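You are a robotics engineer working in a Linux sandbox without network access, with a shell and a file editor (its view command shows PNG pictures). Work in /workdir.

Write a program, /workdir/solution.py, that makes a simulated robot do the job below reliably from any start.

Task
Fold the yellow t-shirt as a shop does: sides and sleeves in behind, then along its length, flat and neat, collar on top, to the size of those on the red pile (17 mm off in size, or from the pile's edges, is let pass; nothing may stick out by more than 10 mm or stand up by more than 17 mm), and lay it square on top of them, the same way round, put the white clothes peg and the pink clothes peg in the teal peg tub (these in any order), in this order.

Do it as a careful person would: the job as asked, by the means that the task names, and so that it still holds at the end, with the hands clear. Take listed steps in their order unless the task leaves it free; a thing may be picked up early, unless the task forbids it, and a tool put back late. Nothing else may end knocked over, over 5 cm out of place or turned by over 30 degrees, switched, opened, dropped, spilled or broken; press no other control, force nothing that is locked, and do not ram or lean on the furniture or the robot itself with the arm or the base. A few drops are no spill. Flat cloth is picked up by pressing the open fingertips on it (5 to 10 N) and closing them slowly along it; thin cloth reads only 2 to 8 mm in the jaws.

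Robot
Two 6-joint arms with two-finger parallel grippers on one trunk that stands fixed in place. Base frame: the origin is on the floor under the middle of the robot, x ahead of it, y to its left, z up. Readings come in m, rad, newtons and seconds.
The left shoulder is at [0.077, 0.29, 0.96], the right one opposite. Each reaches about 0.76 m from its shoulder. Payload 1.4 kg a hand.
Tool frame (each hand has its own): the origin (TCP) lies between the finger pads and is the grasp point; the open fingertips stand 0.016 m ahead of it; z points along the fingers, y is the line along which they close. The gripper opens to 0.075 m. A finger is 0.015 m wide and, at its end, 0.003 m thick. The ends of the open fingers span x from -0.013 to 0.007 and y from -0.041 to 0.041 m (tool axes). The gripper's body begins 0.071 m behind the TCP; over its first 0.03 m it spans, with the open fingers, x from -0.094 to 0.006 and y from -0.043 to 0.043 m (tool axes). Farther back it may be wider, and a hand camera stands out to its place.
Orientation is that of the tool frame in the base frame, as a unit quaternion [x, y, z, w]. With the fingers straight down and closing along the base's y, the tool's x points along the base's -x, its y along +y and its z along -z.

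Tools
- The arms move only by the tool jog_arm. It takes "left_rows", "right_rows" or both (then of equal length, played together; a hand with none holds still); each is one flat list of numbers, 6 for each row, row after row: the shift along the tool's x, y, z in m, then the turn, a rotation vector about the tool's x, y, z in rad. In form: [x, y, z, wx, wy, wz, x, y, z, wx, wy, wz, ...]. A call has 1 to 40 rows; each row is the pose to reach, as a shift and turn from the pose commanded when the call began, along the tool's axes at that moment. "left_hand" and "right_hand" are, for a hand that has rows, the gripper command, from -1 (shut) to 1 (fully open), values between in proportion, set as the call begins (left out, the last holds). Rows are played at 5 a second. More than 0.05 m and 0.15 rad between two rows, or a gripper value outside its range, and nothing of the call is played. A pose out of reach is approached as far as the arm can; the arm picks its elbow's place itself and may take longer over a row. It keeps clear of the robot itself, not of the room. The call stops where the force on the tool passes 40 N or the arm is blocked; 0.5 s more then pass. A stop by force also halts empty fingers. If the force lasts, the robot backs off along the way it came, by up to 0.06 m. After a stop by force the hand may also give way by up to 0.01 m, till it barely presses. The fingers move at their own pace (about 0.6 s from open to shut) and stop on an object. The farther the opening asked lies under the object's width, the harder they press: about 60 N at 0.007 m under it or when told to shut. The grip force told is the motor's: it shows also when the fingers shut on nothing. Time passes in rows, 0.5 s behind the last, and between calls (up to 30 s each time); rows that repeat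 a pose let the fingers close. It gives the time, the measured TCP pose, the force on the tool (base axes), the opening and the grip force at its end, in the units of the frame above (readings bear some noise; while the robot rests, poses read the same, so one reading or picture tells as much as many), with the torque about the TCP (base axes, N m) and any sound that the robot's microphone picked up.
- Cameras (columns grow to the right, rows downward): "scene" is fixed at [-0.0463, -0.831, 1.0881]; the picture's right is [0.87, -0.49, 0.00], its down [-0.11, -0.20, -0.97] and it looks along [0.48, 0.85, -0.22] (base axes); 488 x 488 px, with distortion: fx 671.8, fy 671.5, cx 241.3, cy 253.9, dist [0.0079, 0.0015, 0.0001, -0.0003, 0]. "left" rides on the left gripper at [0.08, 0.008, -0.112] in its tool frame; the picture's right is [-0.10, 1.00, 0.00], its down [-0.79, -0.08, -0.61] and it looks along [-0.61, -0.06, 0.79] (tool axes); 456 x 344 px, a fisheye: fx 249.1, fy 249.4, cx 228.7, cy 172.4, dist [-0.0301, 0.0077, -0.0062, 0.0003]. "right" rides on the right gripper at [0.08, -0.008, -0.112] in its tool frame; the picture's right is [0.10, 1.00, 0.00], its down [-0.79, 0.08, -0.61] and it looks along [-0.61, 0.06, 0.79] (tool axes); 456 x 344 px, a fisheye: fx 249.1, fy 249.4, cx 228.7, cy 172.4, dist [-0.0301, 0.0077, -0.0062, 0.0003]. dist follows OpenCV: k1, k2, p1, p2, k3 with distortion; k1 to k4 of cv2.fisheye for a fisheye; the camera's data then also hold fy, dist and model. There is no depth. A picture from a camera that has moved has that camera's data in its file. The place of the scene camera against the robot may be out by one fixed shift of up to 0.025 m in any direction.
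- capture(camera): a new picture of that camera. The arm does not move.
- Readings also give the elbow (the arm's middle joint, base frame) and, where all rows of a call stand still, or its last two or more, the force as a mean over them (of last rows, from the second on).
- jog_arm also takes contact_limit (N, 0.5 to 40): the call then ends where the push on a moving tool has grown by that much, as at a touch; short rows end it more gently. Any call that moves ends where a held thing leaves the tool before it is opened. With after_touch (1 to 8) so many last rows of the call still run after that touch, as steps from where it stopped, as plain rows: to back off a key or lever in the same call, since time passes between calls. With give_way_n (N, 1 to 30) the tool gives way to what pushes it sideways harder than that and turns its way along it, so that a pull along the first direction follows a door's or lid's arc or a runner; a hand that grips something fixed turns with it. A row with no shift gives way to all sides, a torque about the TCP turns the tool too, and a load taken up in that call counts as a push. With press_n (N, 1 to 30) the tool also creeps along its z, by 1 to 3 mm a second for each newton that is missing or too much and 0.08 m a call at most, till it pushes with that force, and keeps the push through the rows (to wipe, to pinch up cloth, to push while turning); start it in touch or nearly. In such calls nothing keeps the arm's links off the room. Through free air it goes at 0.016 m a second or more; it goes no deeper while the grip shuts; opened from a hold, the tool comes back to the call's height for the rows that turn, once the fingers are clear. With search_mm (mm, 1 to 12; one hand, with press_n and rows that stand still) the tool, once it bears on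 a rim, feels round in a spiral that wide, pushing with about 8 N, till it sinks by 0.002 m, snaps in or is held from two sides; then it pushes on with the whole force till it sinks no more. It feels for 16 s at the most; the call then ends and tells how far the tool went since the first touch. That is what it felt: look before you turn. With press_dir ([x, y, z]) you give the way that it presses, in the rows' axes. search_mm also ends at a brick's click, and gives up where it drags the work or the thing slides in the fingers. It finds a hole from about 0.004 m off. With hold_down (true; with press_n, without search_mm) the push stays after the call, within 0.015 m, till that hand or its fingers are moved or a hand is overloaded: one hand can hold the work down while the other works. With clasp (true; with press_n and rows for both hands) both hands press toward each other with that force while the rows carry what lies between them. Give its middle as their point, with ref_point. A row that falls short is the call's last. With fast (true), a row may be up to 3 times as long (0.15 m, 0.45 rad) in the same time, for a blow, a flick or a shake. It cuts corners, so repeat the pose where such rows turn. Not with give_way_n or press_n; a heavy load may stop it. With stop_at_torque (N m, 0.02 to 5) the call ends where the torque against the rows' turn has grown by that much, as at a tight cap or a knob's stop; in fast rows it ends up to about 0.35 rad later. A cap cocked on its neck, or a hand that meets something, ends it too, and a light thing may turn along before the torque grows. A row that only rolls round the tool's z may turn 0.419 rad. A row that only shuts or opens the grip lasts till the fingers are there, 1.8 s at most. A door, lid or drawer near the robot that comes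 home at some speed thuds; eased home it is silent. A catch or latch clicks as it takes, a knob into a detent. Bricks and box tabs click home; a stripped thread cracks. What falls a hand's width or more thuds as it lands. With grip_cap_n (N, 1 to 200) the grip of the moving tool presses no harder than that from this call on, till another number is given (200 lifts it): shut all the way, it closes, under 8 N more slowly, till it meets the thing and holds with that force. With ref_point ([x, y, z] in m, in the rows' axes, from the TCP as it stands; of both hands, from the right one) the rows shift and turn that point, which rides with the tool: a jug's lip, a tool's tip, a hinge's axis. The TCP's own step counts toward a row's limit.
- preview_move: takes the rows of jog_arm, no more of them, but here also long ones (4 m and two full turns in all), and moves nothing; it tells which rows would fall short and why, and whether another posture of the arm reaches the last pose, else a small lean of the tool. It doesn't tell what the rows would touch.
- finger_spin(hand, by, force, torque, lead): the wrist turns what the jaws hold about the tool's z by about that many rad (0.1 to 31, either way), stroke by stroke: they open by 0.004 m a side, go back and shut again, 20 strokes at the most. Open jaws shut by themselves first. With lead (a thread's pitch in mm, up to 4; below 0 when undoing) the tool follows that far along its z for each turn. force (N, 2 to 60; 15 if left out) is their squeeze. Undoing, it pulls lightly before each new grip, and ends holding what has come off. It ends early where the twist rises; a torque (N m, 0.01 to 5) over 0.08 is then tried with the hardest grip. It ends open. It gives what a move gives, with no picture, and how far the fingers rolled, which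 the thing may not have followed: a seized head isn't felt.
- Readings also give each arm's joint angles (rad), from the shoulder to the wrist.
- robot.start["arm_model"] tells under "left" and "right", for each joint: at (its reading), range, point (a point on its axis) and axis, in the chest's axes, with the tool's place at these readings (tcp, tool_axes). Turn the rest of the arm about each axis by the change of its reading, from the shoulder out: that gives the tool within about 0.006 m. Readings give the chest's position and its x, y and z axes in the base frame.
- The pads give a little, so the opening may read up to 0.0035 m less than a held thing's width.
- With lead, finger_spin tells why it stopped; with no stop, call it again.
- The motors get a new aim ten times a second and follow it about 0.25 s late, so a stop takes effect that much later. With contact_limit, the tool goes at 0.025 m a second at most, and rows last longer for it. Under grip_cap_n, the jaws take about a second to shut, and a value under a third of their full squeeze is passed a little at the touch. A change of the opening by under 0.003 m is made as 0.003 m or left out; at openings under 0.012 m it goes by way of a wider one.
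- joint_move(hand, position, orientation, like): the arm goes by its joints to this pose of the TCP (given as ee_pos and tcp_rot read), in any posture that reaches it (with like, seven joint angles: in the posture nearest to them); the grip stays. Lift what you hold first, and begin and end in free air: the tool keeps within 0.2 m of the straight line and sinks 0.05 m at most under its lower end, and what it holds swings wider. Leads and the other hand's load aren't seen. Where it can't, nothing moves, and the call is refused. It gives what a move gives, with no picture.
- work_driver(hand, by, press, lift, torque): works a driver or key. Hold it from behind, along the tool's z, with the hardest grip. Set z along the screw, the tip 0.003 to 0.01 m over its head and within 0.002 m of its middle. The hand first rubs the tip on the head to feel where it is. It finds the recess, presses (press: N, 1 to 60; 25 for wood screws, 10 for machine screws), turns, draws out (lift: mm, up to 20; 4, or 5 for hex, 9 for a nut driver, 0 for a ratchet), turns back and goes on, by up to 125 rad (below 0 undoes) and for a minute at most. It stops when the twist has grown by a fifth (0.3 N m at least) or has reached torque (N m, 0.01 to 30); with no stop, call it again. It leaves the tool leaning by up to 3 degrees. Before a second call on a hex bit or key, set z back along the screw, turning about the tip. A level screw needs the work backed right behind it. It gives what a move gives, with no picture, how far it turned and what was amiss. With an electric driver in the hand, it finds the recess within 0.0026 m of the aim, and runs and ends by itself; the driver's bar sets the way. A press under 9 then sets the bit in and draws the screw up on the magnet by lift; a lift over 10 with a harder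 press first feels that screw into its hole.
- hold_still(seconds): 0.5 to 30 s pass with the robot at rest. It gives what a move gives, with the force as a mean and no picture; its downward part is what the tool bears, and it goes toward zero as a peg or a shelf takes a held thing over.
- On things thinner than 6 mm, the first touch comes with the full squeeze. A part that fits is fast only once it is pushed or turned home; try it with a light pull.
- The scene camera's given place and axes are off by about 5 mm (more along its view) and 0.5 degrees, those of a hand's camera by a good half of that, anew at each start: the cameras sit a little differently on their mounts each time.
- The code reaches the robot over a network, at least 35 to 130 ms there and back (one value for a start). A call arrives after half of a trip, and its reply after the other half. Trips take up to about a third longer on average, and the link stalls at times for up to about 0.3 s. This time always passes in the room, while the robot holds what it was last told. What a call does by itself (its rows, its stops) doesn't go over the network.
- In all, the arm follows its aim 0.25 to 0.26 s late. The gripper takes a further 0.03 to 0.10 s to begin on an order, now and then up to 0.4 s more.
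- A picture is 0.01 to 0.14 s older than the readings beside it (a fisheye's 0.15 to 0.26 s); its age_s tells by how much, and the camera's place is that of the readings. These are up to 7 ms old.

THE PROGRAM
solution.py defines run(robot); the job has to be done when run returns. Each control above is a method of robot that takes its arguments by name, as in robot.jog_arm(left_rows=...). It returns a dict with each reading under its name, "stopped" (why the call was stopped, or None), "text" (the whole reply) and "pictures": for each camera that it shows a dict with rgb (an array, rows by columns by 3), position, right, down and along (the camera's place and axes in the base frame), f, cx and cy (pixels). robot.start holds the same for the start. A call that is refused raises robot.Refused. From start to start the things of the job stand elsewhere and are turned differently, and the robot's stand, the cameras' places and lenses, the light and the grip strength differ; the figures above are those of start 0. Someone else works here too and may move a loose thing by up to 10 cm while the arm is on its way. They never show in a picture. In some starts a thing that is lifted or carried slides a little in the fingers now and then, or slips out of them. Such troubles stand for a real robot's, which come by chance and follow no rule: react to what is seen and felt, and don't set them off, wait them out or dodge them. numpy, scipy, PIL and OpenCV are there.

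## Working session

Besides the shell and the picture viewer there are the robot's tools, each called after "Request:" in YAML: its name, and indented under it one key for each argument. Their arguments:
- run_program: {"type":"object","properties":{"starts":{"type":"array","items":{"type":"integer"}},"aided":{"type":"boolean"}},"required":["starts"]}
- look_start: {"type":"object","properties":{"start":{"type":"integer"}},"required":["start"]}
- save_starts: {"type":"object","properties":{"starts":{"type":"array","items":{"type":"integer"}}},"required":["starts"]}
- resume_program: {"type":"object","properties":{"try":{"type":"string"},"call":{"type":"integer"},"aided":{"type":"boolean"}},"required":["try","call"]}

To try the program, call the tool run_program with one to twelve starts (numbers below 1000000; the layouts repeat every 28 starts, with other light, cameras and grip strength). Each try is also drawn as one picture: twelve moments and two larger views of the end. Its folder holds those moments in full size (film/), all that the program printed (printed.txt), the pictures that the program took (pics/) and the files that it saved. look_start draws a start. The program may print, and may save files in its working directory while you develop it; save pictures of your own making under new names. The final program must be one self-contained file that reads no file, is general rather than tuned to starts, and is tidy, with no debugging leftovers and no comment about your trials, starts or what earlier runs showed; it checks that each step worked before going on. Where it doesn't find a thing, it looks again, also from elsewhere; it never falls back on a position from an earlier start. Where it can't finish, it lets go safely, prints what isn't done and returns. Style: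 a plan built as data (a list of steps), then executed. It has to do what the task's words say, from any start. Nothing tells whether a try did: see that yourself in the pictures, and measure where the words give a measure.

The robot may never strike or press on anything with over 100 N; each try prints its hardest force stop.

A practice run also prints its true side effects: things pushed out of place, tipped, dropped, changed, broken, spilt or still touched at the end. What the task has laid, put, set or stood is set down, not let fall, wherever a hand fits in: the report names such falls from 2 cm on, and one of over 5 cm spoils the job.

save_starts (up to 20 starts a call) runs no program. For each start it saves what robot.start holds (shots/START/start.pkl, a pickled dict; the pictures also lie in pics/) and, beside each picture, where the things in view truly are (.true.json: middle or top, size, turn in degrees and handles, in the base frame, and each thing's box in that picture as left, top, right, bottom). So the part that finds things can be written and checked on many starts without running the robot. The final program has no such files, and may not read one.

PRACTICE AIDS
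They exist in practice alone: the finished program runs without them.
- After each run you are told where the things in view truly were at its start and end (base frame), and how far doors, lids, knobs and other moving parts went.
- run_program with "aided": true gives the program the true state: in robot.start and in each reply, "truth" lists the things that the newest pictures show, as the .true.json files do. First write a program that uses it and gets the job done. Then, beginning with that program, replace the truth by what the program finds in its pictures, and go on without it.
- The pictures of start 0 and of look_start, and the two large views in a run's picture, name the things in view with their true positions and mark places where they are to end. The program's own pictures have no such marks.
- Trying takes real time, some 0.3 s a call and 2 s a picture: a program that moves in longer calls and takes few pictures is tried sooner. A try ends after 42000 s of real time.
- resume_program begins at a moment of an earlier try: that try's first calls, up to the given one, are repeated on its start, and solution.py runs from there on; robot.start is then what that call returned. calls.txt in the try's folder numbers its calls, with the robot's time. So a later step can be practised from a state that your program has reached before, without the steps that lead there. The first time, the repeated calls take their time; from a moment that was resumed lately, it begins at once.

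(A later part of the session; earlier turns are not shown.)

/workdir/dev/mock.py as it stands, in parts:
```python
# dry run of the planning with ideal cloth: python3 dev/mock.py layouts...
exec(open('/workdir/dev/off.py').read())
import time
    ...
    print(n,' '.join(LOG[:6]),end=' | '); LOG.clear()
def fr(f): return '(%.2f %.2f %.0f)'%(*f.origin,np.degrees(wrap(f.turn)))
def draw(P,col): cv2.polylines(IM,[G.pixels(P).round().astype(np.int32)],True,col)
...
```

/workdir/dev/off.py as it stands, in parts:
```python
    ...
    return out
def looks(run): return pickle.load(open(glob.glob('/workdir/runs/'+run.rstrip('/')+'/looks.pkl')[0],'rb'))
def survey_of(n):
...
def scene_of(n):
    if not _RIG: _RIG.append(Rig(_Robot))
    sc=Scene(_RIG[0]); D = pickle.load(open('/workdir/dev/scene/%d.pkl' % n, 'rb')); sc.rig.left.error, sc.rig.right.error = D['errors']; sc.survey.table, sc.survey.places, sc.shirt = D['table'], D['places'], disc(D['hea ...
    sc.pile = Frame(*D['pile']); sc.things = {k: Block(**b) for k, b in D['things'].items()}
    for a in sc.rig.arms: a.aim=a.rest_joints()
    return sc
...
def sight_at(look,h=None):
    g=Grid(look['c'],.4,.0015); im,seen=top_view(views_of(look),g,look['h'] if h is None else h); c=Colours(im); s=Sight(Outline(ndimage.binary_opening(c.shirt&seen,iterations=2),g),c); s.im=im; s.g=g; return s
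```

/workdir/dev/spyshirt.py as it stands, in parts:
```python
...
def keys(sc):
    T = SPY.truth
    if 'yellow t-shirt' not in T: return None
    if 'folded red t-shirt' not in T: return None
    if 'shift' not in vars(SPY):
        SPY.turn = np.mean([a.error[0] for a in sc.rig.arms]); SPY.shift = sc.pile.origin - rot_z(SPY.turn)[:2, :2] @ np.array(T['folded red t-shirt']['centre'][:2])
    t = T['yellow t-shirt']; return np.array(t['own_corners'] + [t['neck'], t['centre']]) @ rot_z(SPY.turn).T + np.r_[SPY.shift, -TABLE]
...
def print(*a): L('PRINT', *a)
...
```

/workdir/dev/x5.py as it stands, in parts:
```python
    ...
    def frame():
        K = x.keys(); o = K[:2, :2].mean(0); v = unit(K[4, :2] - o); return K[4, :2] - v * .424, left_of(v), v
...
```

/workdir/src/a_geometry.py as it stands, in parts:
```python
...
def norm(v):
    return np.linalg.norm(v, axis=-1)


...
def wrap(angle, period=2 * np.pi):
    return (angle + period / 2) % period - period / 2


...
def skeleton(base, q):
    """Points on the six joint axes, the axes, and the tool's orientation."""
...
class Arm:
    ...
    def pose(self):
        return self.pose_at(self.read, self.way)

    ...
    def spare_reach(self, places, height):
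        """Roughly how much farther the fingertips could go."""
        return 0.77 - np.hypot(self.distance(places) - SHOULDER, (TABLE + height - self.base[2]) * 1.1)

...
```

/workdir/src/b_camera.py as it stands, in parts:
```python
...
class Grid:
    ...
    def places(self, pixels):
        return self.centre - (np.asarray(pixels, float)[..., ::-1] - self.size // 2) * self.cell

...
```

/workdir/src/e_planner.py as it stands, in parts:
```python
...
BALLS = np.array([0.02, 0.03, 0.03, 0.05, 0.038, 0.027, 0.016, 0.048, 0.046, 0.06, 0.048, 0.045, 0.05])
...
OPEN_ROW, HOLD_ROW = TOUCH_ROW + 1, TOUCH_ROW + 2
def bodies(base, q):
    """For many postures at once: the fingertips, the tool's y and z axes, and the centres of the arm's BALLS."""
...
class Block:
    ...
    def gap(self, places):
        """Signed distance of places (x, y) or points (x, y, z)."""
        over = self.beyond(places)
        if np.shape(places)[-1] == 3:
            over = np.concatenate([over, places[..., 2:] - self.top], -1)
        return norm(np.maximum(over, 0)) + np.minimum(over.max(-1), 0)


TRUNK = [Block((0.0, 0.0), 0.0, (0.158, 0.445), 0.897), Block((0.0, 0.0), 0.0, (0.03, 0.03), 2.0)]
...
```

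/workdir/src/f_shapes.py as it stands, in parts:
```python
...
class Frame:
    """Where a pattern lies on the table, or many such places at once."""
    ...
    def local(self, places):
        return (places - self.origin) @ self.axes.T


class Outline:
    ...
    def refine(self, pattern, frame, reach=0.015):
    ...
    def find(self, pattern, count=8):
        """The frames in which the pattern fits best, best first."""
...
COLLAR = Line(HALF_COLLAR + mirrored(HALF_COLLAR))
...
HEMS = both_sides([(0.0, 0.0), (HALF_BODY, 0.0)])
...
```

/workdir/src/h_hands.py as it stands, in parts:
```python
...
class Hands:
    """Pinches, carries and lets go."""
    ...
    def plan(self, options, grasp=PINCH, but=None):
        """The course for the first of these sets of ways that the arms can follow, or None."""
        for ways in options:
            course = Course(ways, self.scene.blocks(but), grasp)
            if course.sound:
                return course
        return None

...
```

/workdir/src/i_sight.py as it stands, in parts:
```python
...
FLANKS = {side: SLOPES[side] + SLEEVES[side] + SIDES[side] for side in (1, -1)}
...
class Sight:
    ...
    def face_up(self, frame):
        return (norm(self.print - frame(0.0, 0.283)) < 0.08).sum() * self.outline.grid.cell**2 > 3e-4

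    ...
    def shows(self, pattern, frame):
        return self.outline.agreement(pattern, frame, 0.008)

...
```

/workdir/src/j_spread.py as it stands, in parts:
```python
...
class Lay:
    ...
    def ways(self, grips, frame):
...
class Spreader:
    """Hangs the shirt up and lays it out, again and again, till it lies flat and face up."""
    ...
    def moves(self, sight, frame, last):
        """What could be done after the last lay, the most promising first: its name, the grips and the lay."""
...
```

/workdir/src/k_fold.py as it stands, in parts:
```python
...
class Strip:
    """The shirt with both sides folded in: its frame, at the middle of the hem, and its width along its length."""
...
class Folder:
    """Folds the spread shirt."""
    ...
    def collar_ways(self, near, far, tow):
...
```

View /workdir/pics/tmp.png

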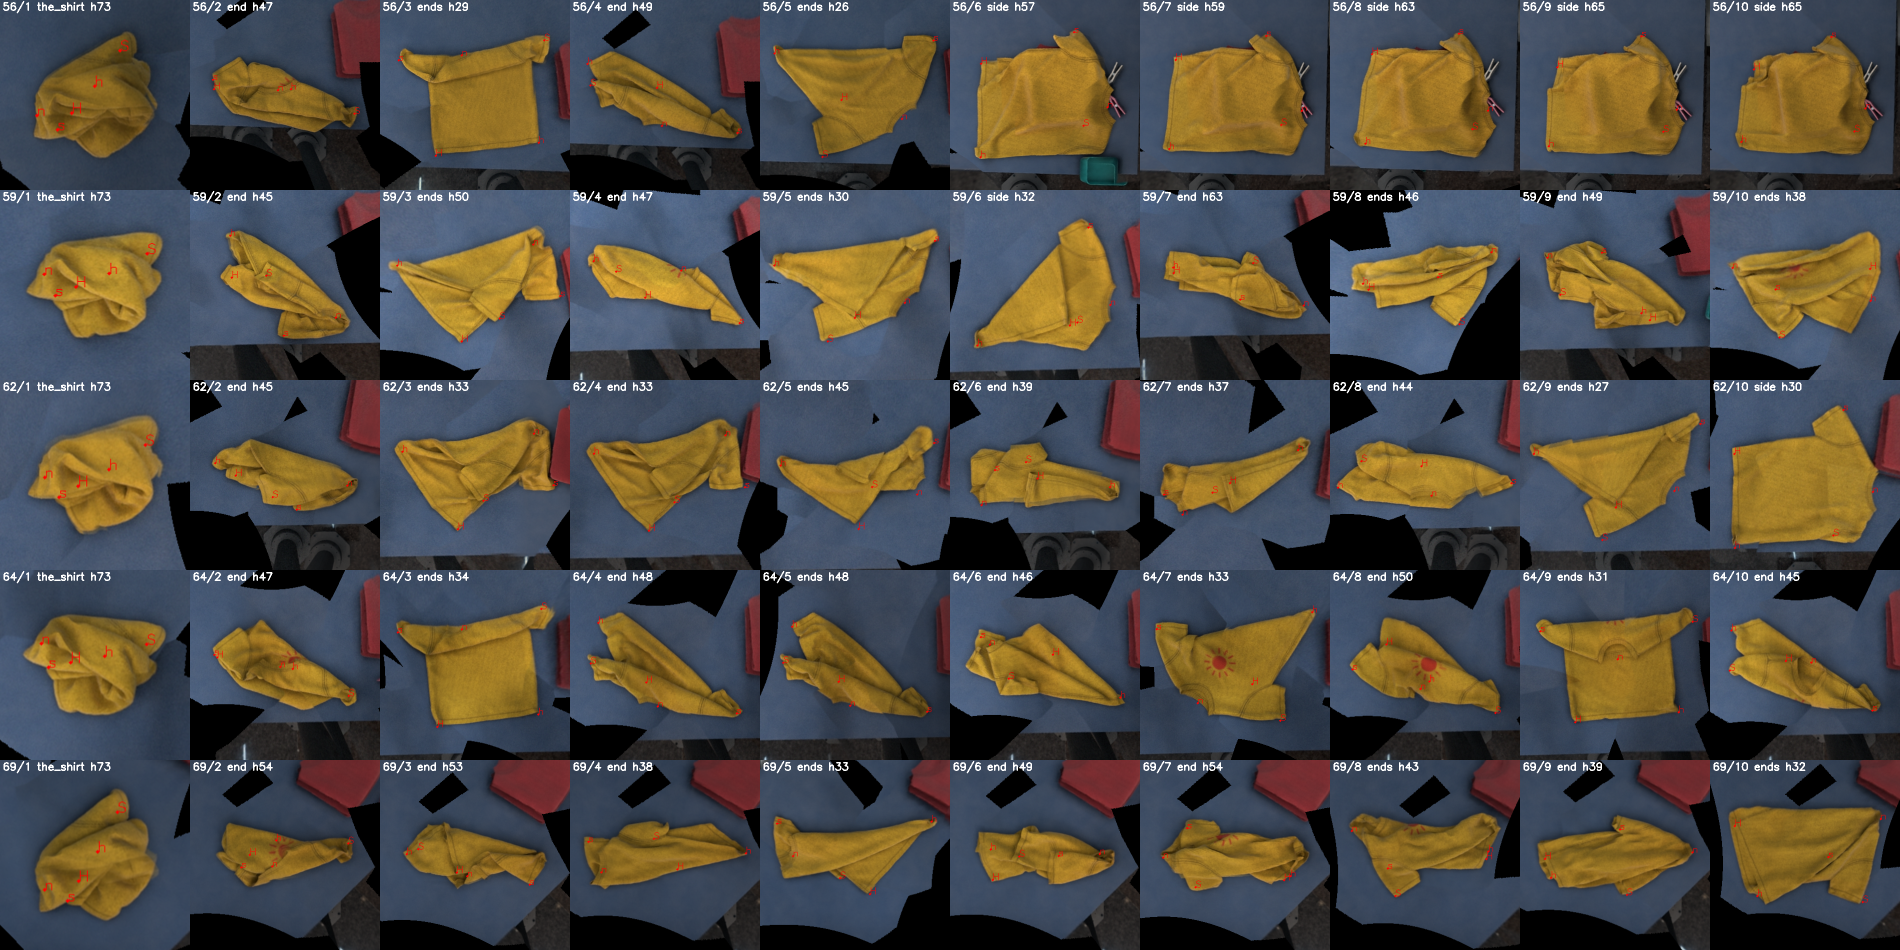

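```bash
cd /workdir && cat > /tmp/t1.py <<'P'
exec(open('/workdir/dev/off.py').read())
np.set_printoptions(precision=3,suppress=True,linewidth=200)
sc=scene_of(72); rig=sc.rig; l,r=rig.arms; hands=Hands(rig,sc); fo=Folder(rig,sc,hands,None,None)
L=looks('043_start72'); s=sight_at(L[8]); f=s.outline.find(COLLAR+FLANKS[-1]+HEMS[-1])[0]; fo.strip=Strip(sight_at(L[10]).outline,f); frame=fo.strip.frame
c=hands.plan(fo.collar_ways(near, far, tow) for near, far in itertools.permutations(rig.arms[::-1]) for tow in np.arange(0.11, 0.27, 0.03) if near.spare_reach(frame(0.08, tow), 0.03) > 0.02)
print(c.length,c.cost,frame.origin,frame.turn)
for row in range(HOLD_ROW+18,c.length,2):
    B={a:bodies(a.base,c.tracks[a][row])[3] for a in (l,r)}; g=norm(B[l][:,None]-B[r])-BALLS-BALLS[:,None]; i=np.unravel_index(g.argmin(),g.shape)
    print(row-HOLD_ROW,g.min().round(3),i,c.tracks[l][row],c.tracks[r][row],c.ways[0].places[row],c.ways[1].places[row])
    if row==HOLD_ROW+20: print(B[l],B[r],skeleton(l.base,c.tracks[l][row])[0])
sc=scene_of(67); rig=sc.rig; l,r=rig.arms; hands=Hands(rig,sc); sp=Spreader(rig,sc,hands,None); s=sight_at(looks('043_start67')[5]); n,g,lay=next(sp.moves(s,s.pose(),'side'))
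c=hands.plan([lay.ways(g,Frame((.625,.425),1.92))]); print(c.length,c.cost)
for row in range(HOLD_ROW+26,c.length):
    B=bodies(r.base,c.tracks[r][row])[3]; print(row-HOLD_ROW,c.tracks[r][row],c.ways[0].places[row],(TRUNK[0].gap(B)-BALLS))
print(skeleton(r.base,c.tracks[r][HOLD_ROW+29])[0])
P
python3 /tmp/t1.py
```

```text
39 234.88088228232576 [0.382 0.509] 3.0730827935619796
18 0.07 (np.int64(5), np.int64(3)) [-0.07   0.873  1.218  1.186  0.486  0.511] [1.182 0.991 0.967 0.732 0.221 0.386] [0.447 0.216 0.82 ] [0.286 0.227 0.82 ]
20 0.103 (np.int64(5), np.int64(3)) [0.056 0.911 1.182 1.252 0.528 0.715] [1.282 1.082 0.92  0.514 0.447 0.193] [0.45  0.264 0.816] [0.289 0.275 0.816]
[[0.464 0.269 0.848]
 [0.504 0.298 0.865]
 [0.47  0.253 0.898]
 [0.503 0.284 0.91 ]
 [0.509 0.305 0.945]
 [0.404 0.363 0.914]
 [0.441 0.34  0.921]
 [0.515 0.326 0.979]
 [0.559 0.328 0.97 ]
 [0.53  0.327 1.052]
 [0.461 0.323 1.091]
 [0.392 0.319 1.131]
 [0.322 0.315 1.171]] [[ 0.284  0.254  0.845]
 [ 0.249  0.276  0.877]
 [ 0.297  0.234  0.893]
 [ 0.261  0.253  0.916]
 [ 0.237  0.237  0.947]
 [ 0.197  0.159  0.858]
 [ 0.214  0.189  0.887]
 [ 0.215  0.221  0.976]
 [ 0.225  0.256  1.002]
 [ 0.203  0.18   1.036]
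 [ 0.182  0.11   1.069]
 [ 0.161  0.041  1.103]
 [ 0.14  -0.029  1.136]] [[0.06  0.3   0.96 ]
 [0.08  0.301 0.96 ]
 [0.288 0.313 1.122]
 [0.53  0.327 1.052]
 [0.515 0.326 0.979]
 [0.515 0.326 0.979]]
22 0.119 (np.int64(5), np.int64(3)) [0.145 0.991 1.121 1.3   0.566 0.846] [1.314 1.193 0.842 0.367 0.525 0.161] [0.452 0.295 0.8  ] [0.291 0.308 0.8  ]
24 0.119 (np.int64(2), np.int64(2)) [0.215 1.08  1.044 1.34  0.582 0.932] [1.297 1.298 0.733 0.297 0.454 0.276] [0.454 0.322 0.781] [0.293 0.336 0.781]
26 0.115 (np.int64(2), np.int64(2)) [0.272 1.155 0.974 1.357 0.569 0.99 ] [1.271 1.419 0.599 0.233 0.35  0.432] [0.456 0.349 0.762] [0.295 0.365 0.762]
45 172.67902985650719
26 [ 1.211  1.069  1.063  0.293 -0.323 -1.095] [0.266 0.303 0.785] [0.087 0.041 0.086 0.035 0.054 0.152 0.13  0.059 0.088 0.073 0.113 0.152 0.188]
27 [ 1.225  1.117  1.04   0.205 -0.345 -1.077] [0.259 0.322 0.777] [0.08  0.035 0.079 0.03  0.047 0.147 0.125 0.048 0.076 0.056 0.097 0.138 0.176]
28 [ 1.238  1.173  1.008  0.117 -0.366 -1.064] [0.252 0.341 0.769] [0.073 0.029 0.073 0.024 0.041 0.142 0.12  0.039 0.064 0.039 0.08  0.122 0.162]
29 [ 1.241  1.205  0.99   0.063 -0.391 -1.052] [0.248 0.351 0.764] [0.07  0.027 0.07  0.022 0.039 0.141 0.118 0.036 0.059 0.03  0.07  0.113 0.153]
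30 [ 1.243  1.241  0.962  0.02  -0.419 -1.047] [0.245 0.361 0.76 ] [0.068 0.025 0.068 0.021 0.039 0.14  0.118 0.035 0.055 0.023 0.06  0.103 0.144]
31 [ 1.243  1.284  0.92  -0.013 -0.454 -1.05 ] [0.242 0.37  0.756] [0.065 0.024 0.066 0.02  0.039 0.14  0.118 0.037 0.053 0.017 0.051 0.093 0.133]
32 [ 1.24   1.336  0.857 -0.03  -0.502 -1.063] [0.238 0.38  0.752] [0.063 0.023 0.065 0.02  0.041 0.142 0.12  0.04  0.054 0.014 0.042 0.081 0.12 ]
[[ 0.06  -0.3    0.96 ]
 [ 0.066 -0.281  0.96 ]
 [ 0.146 -0.048  1.054]
 [ 0.222  0.173  0.96 ]
 [ 0.241  0.228  0.913]
 [ 0.241  0.228  0.913]]
```

```bash
cd /workdir && grep -l preview dev/*.py; grep -h -A2 -B1 preview dev/x*.py | cut -c1-260 | head -12; grep -ih -E 'preview|all rows|would' runs/016*/log.txt runs/016*/printed.txt runs/00[1-3]*/printed.txt | cut -c1-420 | awk 'NR%7==1' | head -8; grep -h '!!' runs/*/log.txt | grep -oP "(stopped in row \d+ \(\w+ hand\): [^;(]*|would [a-z' ]*|leant on[a-z ]*|: [a-z' ]*; short)" | sed 's/[0-9]\+/N/g' | sort | uniq -c | sort -rn | head -20
```

```text
dev/x10.py
        for a in rig.arms: call[a.side + '_rows'] = rig.rows(a, a.aim, Q[a.side])
        try: t = robot.preview_move(**call)['text']
        except robot.Refused as e: t = 'REFUSED ' + str(e)
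        out.append((Q, t))
     93 : the arm would meet the other arm; short
     17 : the arm would meet the robot's body; short
     16 stopped in row N (right hand): the force on the tool passed its limit at N N 
     14 stopped in row N (left hand): the arm was blocked 
     13 leant on something
      6 stopped in row N (left hand): the force on the tool passed its limit at N N 
      2 stopped in row N (right hand): the held thing left the tool
      2 stopped in row N (right hand): the arm was blocked 
      2 stopped in row N (right hand): the arm was blocked
      1 : the arm is stretched; short
      1 : the arm can't take that pose from this posture; shortgrep: runs/00[1-3]*/printed.txt: No such file or directory
```

```bash
cd /workdir && ls runs/016*; python3 - <<'P'
import pickle,glob
f=glob.glob('/workdir/runs/016*/*.pkl')[0]; D=pickle.load(open(f,'rb')); T=sorted((t for q,t in D),key=len); print(len(T)); 
for t in T[:2]+T[len(T)//3:len(T)//3+1]: print(repr(t[:500]))
P
cat dev/x10.py | cut -c1-300
```

```text
calls.txt
film
film.png
log.txt
pics
prev.pkl
printed.txt
solution.py
def run(robot):
    spy = Spy(robot); rig = Rig(spy); l, r = rig.arms; rng = np.random.default_rng(START); out = []
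    for a in rig.arms: rig.get_in_step(a, inverse(a.base, np.array([.3, .42 * a.sign, 1.0]), tool_frame(0, .3)))
    for n in range(500):
        call = {}; Q = {}; A, B = (l, r) if n % 2 else (r, l)
        while True:
            c = np.array([rng.uniform(.3, .55), rng.uniform(-.15, .25), rng.uniform(.75, .9)]); d = np.r_[heading(rng.uniform(0, 3.14)), 0] * B.sign
            T = {a: rot_of(rng.normal(0, .2, 3)) @ tool_frame(a.bearing(c), rng.uniform(-.2, .8), rng.uniform(-1.8, 1.8)) for a in rig.arms}
            qa = inverse(A.base, c, T[A]); qb = np.array([inverse(B.base, c + d * s, T[B]) for s in np.linspace(.26, .04, 34)])
            if all((q > JOINT_LOW).all() and (q < JOINT_HIGH).all() for q in (qa, qb)) and (c + .26 * d)[0] > .2: break
        Q[A.side] = np.r_[np.linspace(A.aim, qa, 7)[1:], [qa] * 34]; Q[B.side] = np.r_[np.linspace(B.aim, qb[0], 7)[1:], qb]
        for a in rig.arms: call[a.side + '_rows'] = rig.rows(a, a.aim, Q[a.side])
        try: t = robot.preview_move(**call)['text']
        except robot.Refused as e: t = 'REFUSED ' + str(e)
        out.append((Q, t))
    pickle.dump(out, open('prev.pkl', 'wb'))Traceback (most recent call last):
  File "<stdin>", line 2, in <module>
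  File "<stdin>", line 2, in <genexpr>
ValueError: too many values to unpack (expected 2)
```

```bash
cd /workdir && python3 - <<'P'
import pickle,glob,re,collections
f=glob.glob('/workdir/runs/016*/*.pkl')[0]; D=pickle.load(open(f,'rb')); print(len(D),[type(x) for x in D[0]]); T=sorted((next(x for x in d if isinstance(x,str) and len(x)>8) for d in D),key=len)
C=collections.Counter(re.sub(r'[\d.]+','N',t)[:130] for t in T)
for k,v in C.most_common(8): print(v,repr(k))
print(repr(T[0]))
P
tail -n 22 runs/016*/solution.py | cut -c1-260
```

```text
260 [<class 'dict'>, <class 'dict'>, <class 'dict'>]
                s.last = r
                extra = [l for l in r['text'].split('\n') if not l.startswith(('left_', 'right_', 'chest', 'time_s', 'stops so')) and 'joints allow' not in l]
                if extra or r['stopped']: s.log('   !!', n, r['stopped'], extra)
            return r
        return f
def save(name, img): cv2.imwrite(name + '.png', np.clip(img[..., ::-1], 0, 255).astype(np.uint8))
def run(robot):
    spy = Spy(robot); rig = Rig(spy); l, r = rig.arms; rng = np.random.default_rng(START); out = []
    for a in rig.arms: rig.get_in_step(a, inverse(a.base, np.array([.36, .25 * a.sign, 1.0]), tool_frame(0, .3)))
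    for n in range(260):
        kind = n % 2; call = {}; Q = {}
        while True:
            c = np.array([rng.uniform(.22, .6), rng.uniform(-.15, .2), rng.uniform(.76, 1.0)]); d = heading(rng.uniform(.2, 2.9)) * .02
            P = {l: c + np.r_[d, 0], r: c - np.r_[d, 0]} if kind == 0 else {(l, r)[n // 2 % 2]: np.array([rng.uniform(.02, .12), rng.uniform(-.15, .6) * (1, -1)[n // 2 % 2], rng.uniform(.76, 1.15)])}
            G = {a: inverse(a.base, p, rot_of(rng.normal(0, .15, 3)) @ tool_frame(a.bearing(p), rng.uniform(-.3, 1), rng.uniform(-1.8, 1.8))) for a, p in P.items()}
            if all((q > JOINT_LOW).all() and (q < JOINT_HIGH).all() for q in G.values()): break
        for a, g in G.items():
            Q[a.side] = a.aim + np.outer(np.r_[np.linspace(.08, .35, 4), np.linspace(.4, 1, 36)], g - a.aim); call[a.side + '_rows'] = rig.rows(a, a.aim, Q[a.side])
        try: t = robot.preview_move(**call)
        except robot.Refused as e: t = {'text': 'REFUSED ' + str(e)}
        out.append((Q, {a.side: a.aim for a in rig.arms}, t))
    pickle.dump(out, open('prev.pkl', 'wb'))Traceback (most recent call last):
  File "<stdin>", line 2, in <genexpr>
StopIteration

The above exception was the direct cause of the following exception:

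Traceback (most recent call last):
  File "<stdin>", line 2, in <module>
RuntimeError: generator raised StopIteration
```

```bash
cd /workdir && python3 - <<'P'
import pickle,glob,re,collections
f=glob.glob('/workdir/runs/016*/*.pkl')[0]; D=pickle.load(open(f,'rb')); T=sorted((d[2]['text'] for d in D),key=len)
C=collections.Counter(re.sub(r'[\d.]+','N',t)[:110] for t in T)
for k,v in C.most_common(9): print(v,repr(k))
print(repr(T[0]), D[0][2].keys())
P
```

```text
153 'every row is in reach'
15 'left hand would fall short: row N (row N: the arm would meet the other arm; short by N m and N rad; another po'
4 'right hand would fall short: row N, N, N, N, N, N, N, N, N, N, N, N, N, N, N, N, N, N, N (row N: the arm would'
4 "left hand would fall short: row N (row N: the arm would meet the robot's body; short by N m and N rad; no clea"
4 "right hand would fall short: row N, N (row N: the arm would meet the robot's body; short by N m and N rad; no "
3 'left hand would fall short: row N, N, N (row N: the arm would meet the other arm; short by N m and N rad; anot'
3 "left hand would fall short: row N, N, N, N, N (row N: the arm would meet the robot's body; short by N m and N "
3 'left hand would fall short: row N, N, N, N, N, N, N (row N: the arm would meet the other arm; short by N m and'
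3 'right hand would fall short: row N, N, N, N, N, N, N, N, N, N, N, N, N, N, N, N (row N: the arm would meet the'
'every row is in reach' dict_keys(['stopped', 'text', 'every row is in reach', 'truth', 'pictures'])
```

```bash
cd /workdir && cat > /tmp/t2.py <<'P'
exec(open('/workdir/dev/off.py').read())
np.set_printoptions(precision=3,suppress=True,linewidth=200); ims=[]
for run in sorted(glob.glob('/workdir/runs/0[34]*')):
    if not os.path.exists(run+'/looks.pkl') or run.split('/')[-1][:3] not in('031','039','043'): continue
    for i,k in enumerate(pickle.load(open(run+'/looks.pkl','rb'))):
        if 'first' not in k['note'] and '039' not in run: continue
        s=sight_at(k); o=s.outline; f=o.find(COLLAR+FLANKS[-1]+HEMS[-1])[0]
        if s.face_up(f): continue
        a=s.shows(COLLAR+FLANKS[-1]+HEMS[-1],f); c=o.refine(COLLAR,f)
        x,y=f.local(o.points).T; on=(x>.02)&(abs(y-.2)<.17); sl,m=np.polyfit(y[on],x[on],1); res=abs(x[on]-sl*y[on]-m).max(); g=Frame(f(m-.092,0),f.turn-sl); P=g.local(o.points)
        print(run[-11:],i,'agree %.2f res %.3f area %.4f'%(a,res,o.area),'collar',g.local(c(0,.423)),'%.2f %.2f'%(wrap(c.turn-g.turn),s.shows(COLLAR,c)),'hem',P[(P@(-1,-1)).argmax()],P[(P@(1,-1)).argmax()],'pit %.3f'%P[abs(P[:,1]-.2)<.003,0].min(),'tip',P[(P@(-1,.1)).argmax()])
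P
python3 /tmp/t2.py
```

```text
031_start29 6 agree 0.78 res 0.005 area 0.1075 collar [-0.004  0.409] -0.05 0.96 hem [-0.125 -0.012] [0.097 0.007] pit -0.155 tip [-0.247  0.31 ]
031_start32 8 agree 0.84 res 0.006 area 0.1101 collar [-0.006  0.419] -0.01 0.97 hem [-0.133 -0.009] [0.101 0.01 ] pit -0.156 tip [-0.245  0.306]
031_start40 6 agree 0.83 res 0.003 area 0.1065 collar [0.007 0.415] -0.03 0.98 hem [-0.133  0.   ] [0.088 0.004] pit -0.150 tip [-0.242  0.314]
031_start48 6 agree 0.85 res 0.003 area 0.1065 collar [0.006 0.415] -0.05 0.94 hem [-0.139 -0.005] [0.091 0.003] pit -0.151 tip [-0.239  0.317]
031_start52 6 agree 0.83 res 0.004 area 0.1076 collar [-0.001  0.413] -0.02 0.99 hem [-0.129 -0.01 ] [0.093 0.013] pit -0.155 tip [-0.243  0.308]
039_start52 1 agree 0.82 res 0.006 area 0.1058 collar [0.017 0.413] -0.14 0.95 hem [-0.136  0.   ] [0.092 0.006] pit -0.148 tip [-0.232  0.327]
043_start68 7 agree 0.79 res 0.005 area 0.1071 collar [-0.006  0.416] 0.03 0.95 hem [-0.119 -0.01 ] [0.097 0.01 ] pit -0.154 tip [-0.25   0.298]
043_start72 8 agree 0.83 res 0.004 area 0.1066 collar [0.002 0.415] -0.02 0.96 hem [-0.125 -0.011] [0.094 0.012] pit -0.152 tip [-0.245  0.309]
043_start76 4 agree 0.67 res 0.009 area 0.1110 collar [0.015 0.426] -0.14 0.97 hem [-0.197  0.065] [0.089 0.011] pit -0.173 tip [-0.241  0.34 ]
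```

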